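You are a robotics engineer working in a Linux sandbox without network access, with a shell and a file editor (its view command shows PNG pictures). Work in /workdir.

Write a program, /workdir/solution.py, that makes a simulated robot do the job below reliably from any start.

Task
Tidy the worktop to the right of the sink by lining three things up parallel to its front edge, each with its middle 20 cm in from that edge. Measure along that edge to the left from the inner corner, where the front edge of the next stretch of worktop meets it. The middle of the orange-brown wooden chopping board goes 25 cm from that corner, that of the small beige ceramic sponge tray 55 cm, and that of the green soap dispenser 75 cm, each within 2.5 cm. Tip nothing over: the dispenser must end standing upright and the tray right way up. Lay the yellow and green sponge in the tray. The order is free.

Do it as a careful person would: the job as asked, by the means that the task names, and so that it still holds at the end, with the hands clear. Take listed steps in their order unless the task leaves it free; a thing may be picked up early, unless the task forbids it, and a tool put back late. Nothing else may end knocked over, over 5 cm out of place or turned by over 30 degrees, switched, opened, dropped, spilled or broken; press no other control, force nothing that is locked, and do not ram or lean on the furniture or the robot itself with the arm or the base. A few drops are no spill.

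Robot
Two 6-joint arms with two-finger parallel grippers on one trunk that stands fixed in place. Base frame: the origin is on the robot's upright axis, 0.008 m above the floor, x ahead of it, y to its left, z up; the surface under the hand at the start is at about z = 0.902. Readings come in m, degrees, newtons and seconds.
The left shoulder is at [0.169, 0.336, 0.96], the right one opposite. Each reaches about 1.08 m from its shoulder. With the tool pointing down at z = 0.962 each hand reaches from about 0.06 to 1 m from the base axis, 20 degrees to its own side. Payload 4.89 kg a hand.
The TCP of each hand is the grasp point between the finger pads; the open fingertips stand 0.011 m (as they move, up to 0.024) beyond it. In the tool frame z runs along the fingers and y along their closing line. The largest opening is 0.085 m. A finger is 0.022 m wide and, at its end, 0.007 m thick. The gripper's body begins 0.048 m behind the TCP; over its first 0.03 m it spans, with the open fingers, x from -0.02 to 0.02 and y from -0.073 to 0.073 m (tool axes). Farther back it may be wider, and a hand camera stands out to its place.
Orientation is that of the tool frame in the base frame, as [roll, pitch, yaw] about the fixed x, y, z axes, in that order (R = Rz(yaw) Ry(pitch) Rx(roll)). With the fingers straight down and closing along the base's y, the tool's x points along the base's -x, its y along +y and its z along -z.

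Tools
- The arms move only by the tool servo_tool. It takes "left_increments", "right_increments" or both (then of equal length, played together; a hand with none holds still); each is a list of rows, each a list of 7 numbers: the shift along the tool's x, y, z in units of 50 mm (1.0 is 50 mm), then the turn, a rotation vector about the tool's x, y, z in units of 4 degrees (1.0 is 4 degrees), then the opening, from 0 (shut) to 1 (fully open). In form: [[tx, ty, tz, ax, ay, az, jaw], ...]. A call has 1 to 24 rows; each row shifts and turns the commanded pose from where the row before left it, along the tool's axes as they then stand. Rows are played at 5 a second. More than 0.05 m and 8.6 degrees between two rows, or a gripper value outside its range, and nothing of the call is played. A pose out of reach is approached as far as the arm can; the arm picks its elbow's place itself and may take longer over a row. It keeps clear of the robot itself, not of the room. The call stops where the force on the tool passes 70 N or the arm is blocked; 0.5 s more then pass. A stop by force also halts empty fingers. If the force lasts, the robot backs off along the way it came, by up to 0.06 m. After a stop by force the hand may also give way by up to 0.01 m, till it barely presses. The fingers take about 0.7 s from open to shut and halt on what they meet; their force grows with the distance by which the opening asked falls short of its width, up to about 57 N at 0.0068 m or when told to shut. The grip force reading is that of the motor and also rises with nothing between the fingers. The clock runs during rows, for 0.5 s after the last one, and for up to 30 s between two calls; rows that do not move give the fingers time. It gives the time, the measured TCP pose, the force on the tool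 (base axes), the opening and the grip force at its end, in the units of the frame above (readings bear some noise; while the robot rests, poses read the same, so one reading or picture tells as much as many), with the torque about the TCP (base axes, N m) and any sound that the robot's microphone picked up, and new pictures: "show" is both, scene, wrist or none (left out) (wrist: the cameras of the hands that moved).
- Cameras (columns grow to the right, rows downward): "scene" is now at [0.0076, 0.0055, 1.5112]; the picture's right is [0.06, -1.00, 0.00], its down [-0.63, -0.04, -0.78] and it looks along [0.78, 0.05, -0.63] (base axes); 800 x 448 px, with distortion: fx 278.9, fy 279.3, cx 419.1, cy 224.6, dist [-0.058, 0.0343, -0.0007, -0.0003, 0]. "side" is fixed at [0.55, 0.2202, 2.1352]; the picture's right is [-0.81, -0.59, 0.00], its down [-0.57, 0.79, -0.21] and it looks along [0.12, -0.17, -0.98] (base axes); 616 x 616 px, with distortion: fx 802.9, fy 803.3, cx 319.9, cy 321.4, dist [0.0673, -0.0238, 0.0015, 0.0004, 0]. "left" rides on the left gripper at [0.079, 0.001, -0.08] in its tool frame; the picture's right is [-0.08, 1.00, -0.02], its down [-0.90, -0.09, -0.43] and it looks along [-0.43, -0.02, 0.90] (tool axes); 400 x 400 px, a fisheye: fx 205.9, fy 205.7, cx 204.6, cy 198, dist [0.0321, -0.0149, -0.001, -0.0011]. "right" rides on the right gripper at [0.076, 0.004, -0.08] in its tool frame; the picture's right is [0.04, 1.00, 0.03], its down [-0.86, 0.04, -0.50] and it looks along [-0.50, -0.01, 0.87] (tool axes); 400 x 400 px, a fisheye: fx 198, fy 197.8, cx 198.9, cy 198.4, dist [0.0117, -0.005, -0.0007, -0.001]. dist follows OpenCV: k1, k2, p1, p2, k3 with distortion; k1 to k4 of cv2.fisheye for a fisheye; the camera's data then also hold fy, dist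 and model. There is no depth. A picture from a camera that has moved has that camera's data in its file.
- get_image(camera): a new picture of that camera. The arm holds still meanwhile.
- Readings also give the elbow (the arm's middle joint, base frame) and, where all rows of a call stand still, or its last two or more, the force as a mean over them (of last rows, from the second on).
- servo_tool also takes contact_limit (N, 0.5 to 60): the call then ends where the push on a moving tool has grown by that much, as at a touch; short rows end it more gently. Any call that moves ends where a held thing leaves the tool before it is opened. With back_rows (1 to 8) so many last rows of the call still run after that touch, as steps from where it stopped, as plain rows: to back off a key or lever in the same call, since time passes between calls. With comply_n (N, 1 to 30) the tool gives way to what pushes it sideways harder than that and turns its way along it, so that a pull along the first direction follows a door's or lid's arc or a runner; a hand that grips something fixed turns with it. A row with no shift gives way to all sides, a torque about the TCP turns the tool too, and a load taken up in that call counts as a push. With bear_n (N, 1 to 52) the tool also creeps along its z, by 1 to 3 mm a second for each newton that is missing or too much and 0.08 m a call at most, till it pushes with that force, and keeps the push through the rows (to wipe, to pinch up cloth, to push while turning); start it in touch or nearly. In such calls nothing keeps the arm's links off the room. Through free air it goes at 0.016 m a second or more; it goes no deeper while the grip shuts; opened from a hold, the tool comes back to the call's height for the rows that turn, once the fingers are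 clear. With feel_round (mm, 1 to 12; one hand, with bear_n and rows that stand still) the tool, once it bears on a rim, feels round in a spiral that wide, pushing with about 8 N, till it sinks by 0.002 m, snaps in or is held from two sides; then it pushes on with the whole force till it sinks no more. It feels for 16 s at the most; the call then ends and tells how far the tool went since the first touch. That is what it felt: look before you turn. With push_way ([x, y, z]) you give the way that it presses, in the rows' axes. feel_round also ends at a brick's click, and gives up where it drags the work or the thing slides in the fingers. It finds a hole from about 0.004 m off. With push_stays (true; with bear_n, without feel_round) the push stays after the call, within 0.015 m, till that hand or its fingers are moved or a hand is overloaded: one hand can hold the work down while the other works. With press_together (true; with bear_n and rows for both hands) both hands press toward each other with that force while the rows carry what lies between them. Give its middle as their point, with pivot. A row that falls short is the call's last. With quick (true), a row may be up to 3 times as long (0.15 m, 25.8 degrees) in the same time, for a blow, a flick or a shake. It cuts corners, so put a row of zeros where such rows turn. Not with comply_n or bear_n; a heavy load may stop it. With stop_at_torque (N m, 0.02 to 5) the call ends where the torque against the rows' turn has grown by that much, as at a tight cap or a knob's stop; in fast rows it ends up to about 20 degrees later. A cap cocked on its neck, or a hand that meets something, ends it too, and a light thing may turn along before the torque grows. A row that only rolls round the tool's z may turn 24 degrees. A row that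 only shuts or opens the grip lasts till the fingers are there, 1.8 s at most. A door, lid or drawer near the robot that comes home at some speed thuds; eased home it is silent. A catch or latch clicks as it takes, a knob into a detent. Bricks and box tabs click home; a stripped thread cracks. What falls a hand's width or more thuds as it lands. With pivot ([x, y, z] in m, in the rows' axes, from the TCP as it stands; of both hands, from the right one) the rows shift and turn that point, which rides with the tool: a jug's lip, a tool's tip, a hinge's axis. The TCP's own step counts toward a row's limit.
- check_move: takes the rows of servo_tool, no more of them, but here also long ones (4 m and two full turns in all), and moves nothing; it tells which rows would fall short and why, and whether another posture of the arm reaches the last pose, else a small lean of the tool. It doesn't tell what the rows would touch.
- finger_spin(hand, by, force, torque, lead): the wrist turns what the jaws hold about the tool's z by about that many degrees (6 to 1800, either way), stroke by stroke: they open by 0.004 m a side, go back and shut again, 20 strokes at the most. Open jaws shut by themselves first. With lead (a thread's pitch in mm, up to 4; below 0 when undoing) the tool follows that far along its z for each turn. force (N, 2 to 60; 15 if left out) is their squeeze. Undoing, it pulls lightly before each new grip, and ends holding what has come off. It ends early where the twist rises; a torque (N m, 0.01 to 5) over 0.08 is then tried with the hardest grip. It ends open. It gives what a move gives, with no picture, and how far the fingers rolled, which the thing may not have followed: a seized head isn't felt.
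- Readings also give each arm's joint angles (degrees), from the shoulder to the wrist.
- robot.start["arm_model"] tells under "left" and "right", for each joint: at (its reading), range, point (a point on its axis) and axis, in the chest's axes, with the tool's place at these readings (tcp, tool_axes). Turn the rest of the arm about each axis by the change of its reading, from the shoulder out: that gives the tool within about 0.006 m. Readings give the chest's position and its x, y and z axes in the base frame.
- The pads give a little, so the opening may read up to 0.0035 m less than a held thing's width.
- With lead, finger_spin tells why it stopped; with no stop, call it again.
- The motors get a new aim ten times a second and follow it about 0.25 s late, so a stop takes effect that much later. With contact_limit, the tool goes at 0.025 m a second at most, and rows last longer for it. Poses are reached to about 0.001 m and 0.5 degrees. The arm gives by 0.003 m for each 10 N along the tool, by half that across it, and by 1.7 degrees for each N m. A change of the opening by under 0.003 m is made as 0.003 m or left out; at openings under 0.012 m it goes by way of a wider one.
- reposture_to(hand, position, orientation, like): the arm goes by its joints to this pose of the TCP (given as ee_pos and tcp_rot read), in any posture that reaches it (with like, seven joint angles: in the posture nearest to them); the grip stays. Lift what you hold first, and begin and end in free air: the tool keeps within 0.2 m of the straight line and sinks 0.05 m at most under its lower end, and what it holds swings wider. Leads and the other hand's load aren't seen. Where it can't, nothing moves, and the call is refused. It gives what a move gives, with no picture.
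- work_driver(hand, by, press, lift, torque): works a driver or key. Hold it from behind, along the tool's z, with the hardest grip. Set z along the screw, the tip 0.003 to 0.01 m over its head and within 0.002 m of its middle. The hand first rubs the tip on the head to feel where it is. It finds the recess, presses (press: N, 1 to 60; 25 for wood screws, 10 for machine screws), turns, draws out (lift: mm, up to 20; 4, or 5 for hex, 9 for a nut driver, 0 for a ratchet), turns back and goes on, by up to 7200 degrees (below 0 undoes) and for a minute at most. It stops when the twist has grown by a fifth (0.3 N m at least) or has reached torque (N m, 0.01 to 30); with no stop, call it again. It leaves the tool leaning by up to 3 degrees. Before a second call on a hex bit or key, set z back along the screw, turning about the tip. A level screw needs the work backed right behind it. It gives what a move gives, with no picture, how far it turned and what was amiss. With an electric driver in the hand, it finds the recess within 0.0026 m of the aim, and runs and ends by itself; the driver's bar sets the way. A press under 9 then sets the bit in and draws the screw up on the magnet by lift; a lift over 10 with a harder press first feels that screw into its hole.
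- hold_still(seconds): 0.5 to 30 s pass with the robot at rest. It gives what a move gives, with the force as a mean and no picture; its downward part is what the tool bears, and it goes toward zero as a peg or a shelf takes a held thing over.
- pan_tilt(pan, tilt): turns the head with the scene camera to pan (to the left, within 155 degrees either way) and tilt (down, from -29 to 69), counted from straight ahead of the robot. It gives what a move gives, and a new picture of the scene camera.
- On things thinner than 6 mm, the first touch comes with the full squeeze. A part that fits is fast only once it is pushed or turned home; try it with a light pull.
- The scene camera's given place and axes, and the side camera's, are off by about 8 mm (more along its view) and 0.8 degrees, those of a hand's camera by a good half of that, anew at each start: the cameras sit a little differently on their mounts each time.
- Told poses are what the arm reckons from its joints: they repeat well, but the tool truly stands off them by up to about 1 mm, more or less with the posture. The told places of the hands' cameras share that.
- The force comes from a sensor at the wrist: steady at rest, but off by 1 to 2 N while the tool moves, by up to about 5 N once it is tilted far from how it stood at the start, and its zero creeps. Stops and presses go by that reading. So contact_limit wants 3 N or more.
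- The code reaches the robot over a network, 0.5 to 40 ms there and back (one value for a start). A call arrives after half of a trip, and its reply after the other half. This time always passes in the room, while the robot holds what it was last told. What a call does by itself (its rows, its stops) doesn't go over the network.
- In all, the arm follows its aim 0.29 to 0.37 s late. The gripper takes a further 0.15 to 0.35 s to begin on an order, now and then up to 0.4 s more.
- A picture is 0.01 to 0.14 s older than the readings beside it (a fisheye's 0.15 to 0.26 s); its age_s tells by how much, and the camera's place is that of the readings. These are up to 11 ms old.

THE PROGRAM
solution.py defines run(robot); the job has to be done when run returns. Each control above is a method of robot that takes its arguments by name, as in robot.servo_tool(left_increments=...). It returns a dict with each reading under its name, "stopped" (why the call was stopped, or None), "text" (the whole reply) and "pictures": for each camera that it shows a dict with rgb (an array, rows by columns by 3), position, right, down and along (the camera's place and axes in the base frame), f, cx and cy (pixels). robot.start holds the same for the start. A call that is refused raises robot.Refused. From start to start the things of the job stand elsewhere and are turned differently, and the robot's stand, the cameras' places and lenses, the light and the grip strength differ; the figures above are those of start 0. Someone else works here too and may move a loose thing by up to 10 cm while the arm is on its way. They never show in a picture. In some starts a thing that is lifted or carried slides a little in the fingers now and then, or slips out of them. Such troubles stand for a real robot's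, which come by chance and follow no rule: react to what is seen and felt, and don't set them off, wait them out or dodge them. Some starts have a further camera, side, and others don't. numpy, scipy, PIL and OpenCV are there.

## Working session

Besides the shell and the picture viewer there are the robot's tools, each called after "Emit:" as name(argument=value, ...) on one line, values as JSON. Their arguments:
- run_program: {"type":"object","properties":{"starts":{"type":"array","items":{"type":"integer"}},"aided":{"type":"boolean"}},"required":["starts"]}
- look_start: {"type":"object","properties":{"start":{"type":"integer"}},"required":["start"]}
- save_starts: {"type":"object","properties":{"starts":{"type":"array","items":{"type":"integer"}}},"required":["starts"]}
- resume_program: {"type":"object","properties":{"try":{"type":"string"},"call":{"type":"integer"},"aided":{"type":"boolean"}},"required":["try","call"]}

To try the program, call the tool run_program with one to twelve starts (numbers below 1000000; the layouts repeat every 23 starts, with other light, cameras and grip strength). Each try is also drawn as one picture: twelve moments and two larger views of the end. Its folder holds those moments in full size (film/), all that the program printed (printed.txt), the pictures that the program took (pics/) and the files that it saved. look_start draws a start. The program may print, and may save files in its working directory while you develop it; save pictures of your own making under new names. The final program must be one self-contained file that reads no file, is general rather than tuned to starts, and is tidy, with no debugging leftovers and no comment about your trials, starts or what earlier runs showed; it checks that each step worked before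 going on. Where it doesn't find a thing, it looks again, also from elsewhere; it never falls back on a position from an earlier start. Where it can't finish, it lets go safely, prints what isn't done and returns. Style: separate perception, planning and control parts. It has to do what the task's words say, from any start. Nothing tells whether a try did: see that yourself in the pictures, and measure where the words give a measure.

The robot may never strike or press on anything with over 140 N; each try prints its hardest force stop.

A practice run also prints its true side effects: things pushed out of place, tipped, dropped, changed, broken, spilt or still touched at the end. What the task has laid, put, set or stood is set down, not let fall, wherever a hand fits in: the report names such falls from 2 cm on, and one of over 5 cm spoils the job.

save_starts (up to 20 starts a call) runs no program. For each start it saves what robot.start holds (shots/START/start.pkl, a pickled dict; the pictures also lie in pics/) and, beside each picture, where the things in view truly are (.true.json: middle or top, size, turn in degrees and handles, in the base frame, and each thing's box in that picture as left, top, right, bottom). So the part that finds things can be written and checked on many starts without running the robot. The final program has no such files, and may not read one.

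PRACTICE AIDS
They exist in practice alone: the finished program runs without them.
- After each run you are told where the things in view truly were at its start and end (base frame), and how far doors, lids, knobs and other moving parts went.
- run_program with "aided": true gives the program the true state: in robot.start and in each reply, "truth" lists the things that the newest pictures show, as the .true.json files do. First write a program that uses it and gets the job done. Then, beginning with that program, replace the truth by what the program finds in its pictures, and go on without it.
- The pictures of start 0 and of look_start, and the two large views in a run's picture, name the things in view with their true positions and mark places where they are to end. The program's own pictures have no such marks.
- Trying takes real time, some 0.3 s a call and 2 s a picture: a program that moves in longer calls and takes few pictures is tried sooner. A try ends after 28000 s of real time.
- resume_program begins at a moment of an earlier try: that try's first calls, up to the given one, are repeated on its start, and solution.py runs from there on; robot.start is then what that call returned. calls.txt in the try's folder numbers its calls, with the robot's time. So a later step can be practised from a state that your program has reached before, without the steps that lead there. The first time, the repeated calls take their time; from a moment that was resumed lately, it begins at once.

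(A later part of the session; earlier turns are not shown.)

```bash
cd /workdir && cmp solution.py dev/solution_v2.py && echo same && python -m py_compile solution.py && wc -l solution.py && cat dev/measure.py && python dev/measure.py <<'EOF'
7001 .467 -.084 -96 .487 -.379 -97 .522 -.082 -97 .544 .119 .522 -.081
7003 .589 -.019 -85 .667 -.303 -85 .638 -.004 -84 .621 .193 .639 -.003
7005 .484 -.014 -86 .556 -.303 -87 .536 -.004 -86 .52 .196 .536 -.004
7007 .493 -.026 -91 .539 -.32 -92 .547 -.022 -91 .547 .179 .547 -.019
7009 .517 -.065 -88 .579 -.355 -88 .572 -.057 -87 .56 .144 .572 -.055
7011 .403 -.137 -96 .424 -.435 -96 .46 -.136 -95 .478 .062 .459 -.138
7013 .399 -.102 -93 .438 -.393 -92 .451 -.093 -93 .45 .106 .451 -.094
7015 .565 -.089 -94 .597 -.383 -94 .619 -.083 -93 .633 .116 .619 -.084
7017 .516 -.031 -92 .559 -.322 -92 .568 -.023 -91 .574 .176 .568 -.024
7019 .473 -.048 -88 .535 -.339 -89 .526 -.039 -88 .52 .163 .527 -.036
7021 .491 -.027 -91 .538 -.318 -92 .547 -.019 -91 .547 .182 .546 -.017
7023 .456 -.196 -95 .478 -.492 -96 .508 -.192 -96 .531 .005 .507 -.196
EOF
```

```text
same
1583 solution.py
import sys,numpy as np
# start, worktop x y yaw, board x y yaw, tray x y yaw, dispenser x y, sponge x y
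for line in sys.stdin:
    if not line.strip(): continue
    s,wx,wy,wa,bx,by,ba,tx,ty,ta,dx,dy,sx,sy=map(float,line.split())
    a=np.radians(wa+90); n=np.array([np.cos(a),np.sin(a)]); l=np.array([-n[1],n[0]]); c=np.array([wx,wy])-.15*n-.54*l
    e=lambda p,u:1000*np.linalg.norm(np.array(p)-(c+.2*n+u*l))
    print(int(s),'board %.0f mm %+.0f deg | tray %.0f mm %+.0f deg | dispenser %.0f mm | sponge off tray centre %.0f mm'%(e((bx,by),.25),ba-wa,e((tx,ty),.55),(ta-wa+90)%180-90,e((dx,dy),.75),1000*np.hypot(sx-tx,sy-ty)))
7001 board 1 mm -1 deg | tray 5 mm -1 deg | dispenser 5 mm | sponge off tray centre 1 mm
7003 board 3 mm +0 deg | tray 1 mm +1 deg | dispenser 2 mm | sponge off tray centre 1 mm
7005 board 4 mm -1 deg | tray 4 mm +0 deg | dispenser 3 mm | sponge off tray centre 0 mm
7007 board 3 mm -1 deg | tray 6 mm +0 deg | dispenser 4 mm | sponge off tray centre 3 mm
7009 board 3 mm +0 deg | tray 7 mm +1 deg | dispenser 3 mm | sponge off tray centre 2 mm
7011 board 5 mm +0 deg | tray 7 mm +1 deg | dispenser 6 mm | sponge off tray centre 2 mm
7013 board 4 mm +1 deg | tray 2 mm +0 deg | dispenser 10 mm | sponge off tray centre 1 mm
7015 board 3 mm +0 deg | tray 3 mm +1 deg | dispenser 4 mm | sponge off tray centre 1 mm
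7017 board 3 mm +0 deg | tray 2 mm +1 deg | dispenser 1 mm | sponge off tray centre 1 mm
7019 board 3 mm -1 deg | tray 4 mm +0 deg | dispenser 4 mm | sponge off tray centre 3 mm
7021 board 2 mm -1 deg | tray 6 mm +0 deg | dispenser 2 mm | sponge off tray centre 2 mm
7023 board 4 mm -1 deg | tray 2 mm -1 deg | dispenser 8 mm | sponge off tray centre 4 mm
```

```bash
cd /workdir && grep -n -i -E "open\(|imwrite|pickle|truth|\.save|debug|TODO|start [0-9]" solution.py; grep -n "^import\|^from" solution.py; ls runs | tail -14
```

```text
7:from dataclasses import dataclass, replace
8:from functools import cached_property, partial
9:from itertools import combinations, product
11:import cv2
12:import numpy as np
13:from scipy import ndimage
14:from scipy.optimize import least_squares
15:from scipy.spatial import ConvexHull, cKDTree
16:from scipy.spatial.transform import Rotation
029_start7020
029_start7022
030_start7001
030_start7003
030_start7005
030_start7007
030_start7009
030_start7011
030_start7013
030_start7015
030_start7017
030_start7019
030_start7021
030_start7023
```

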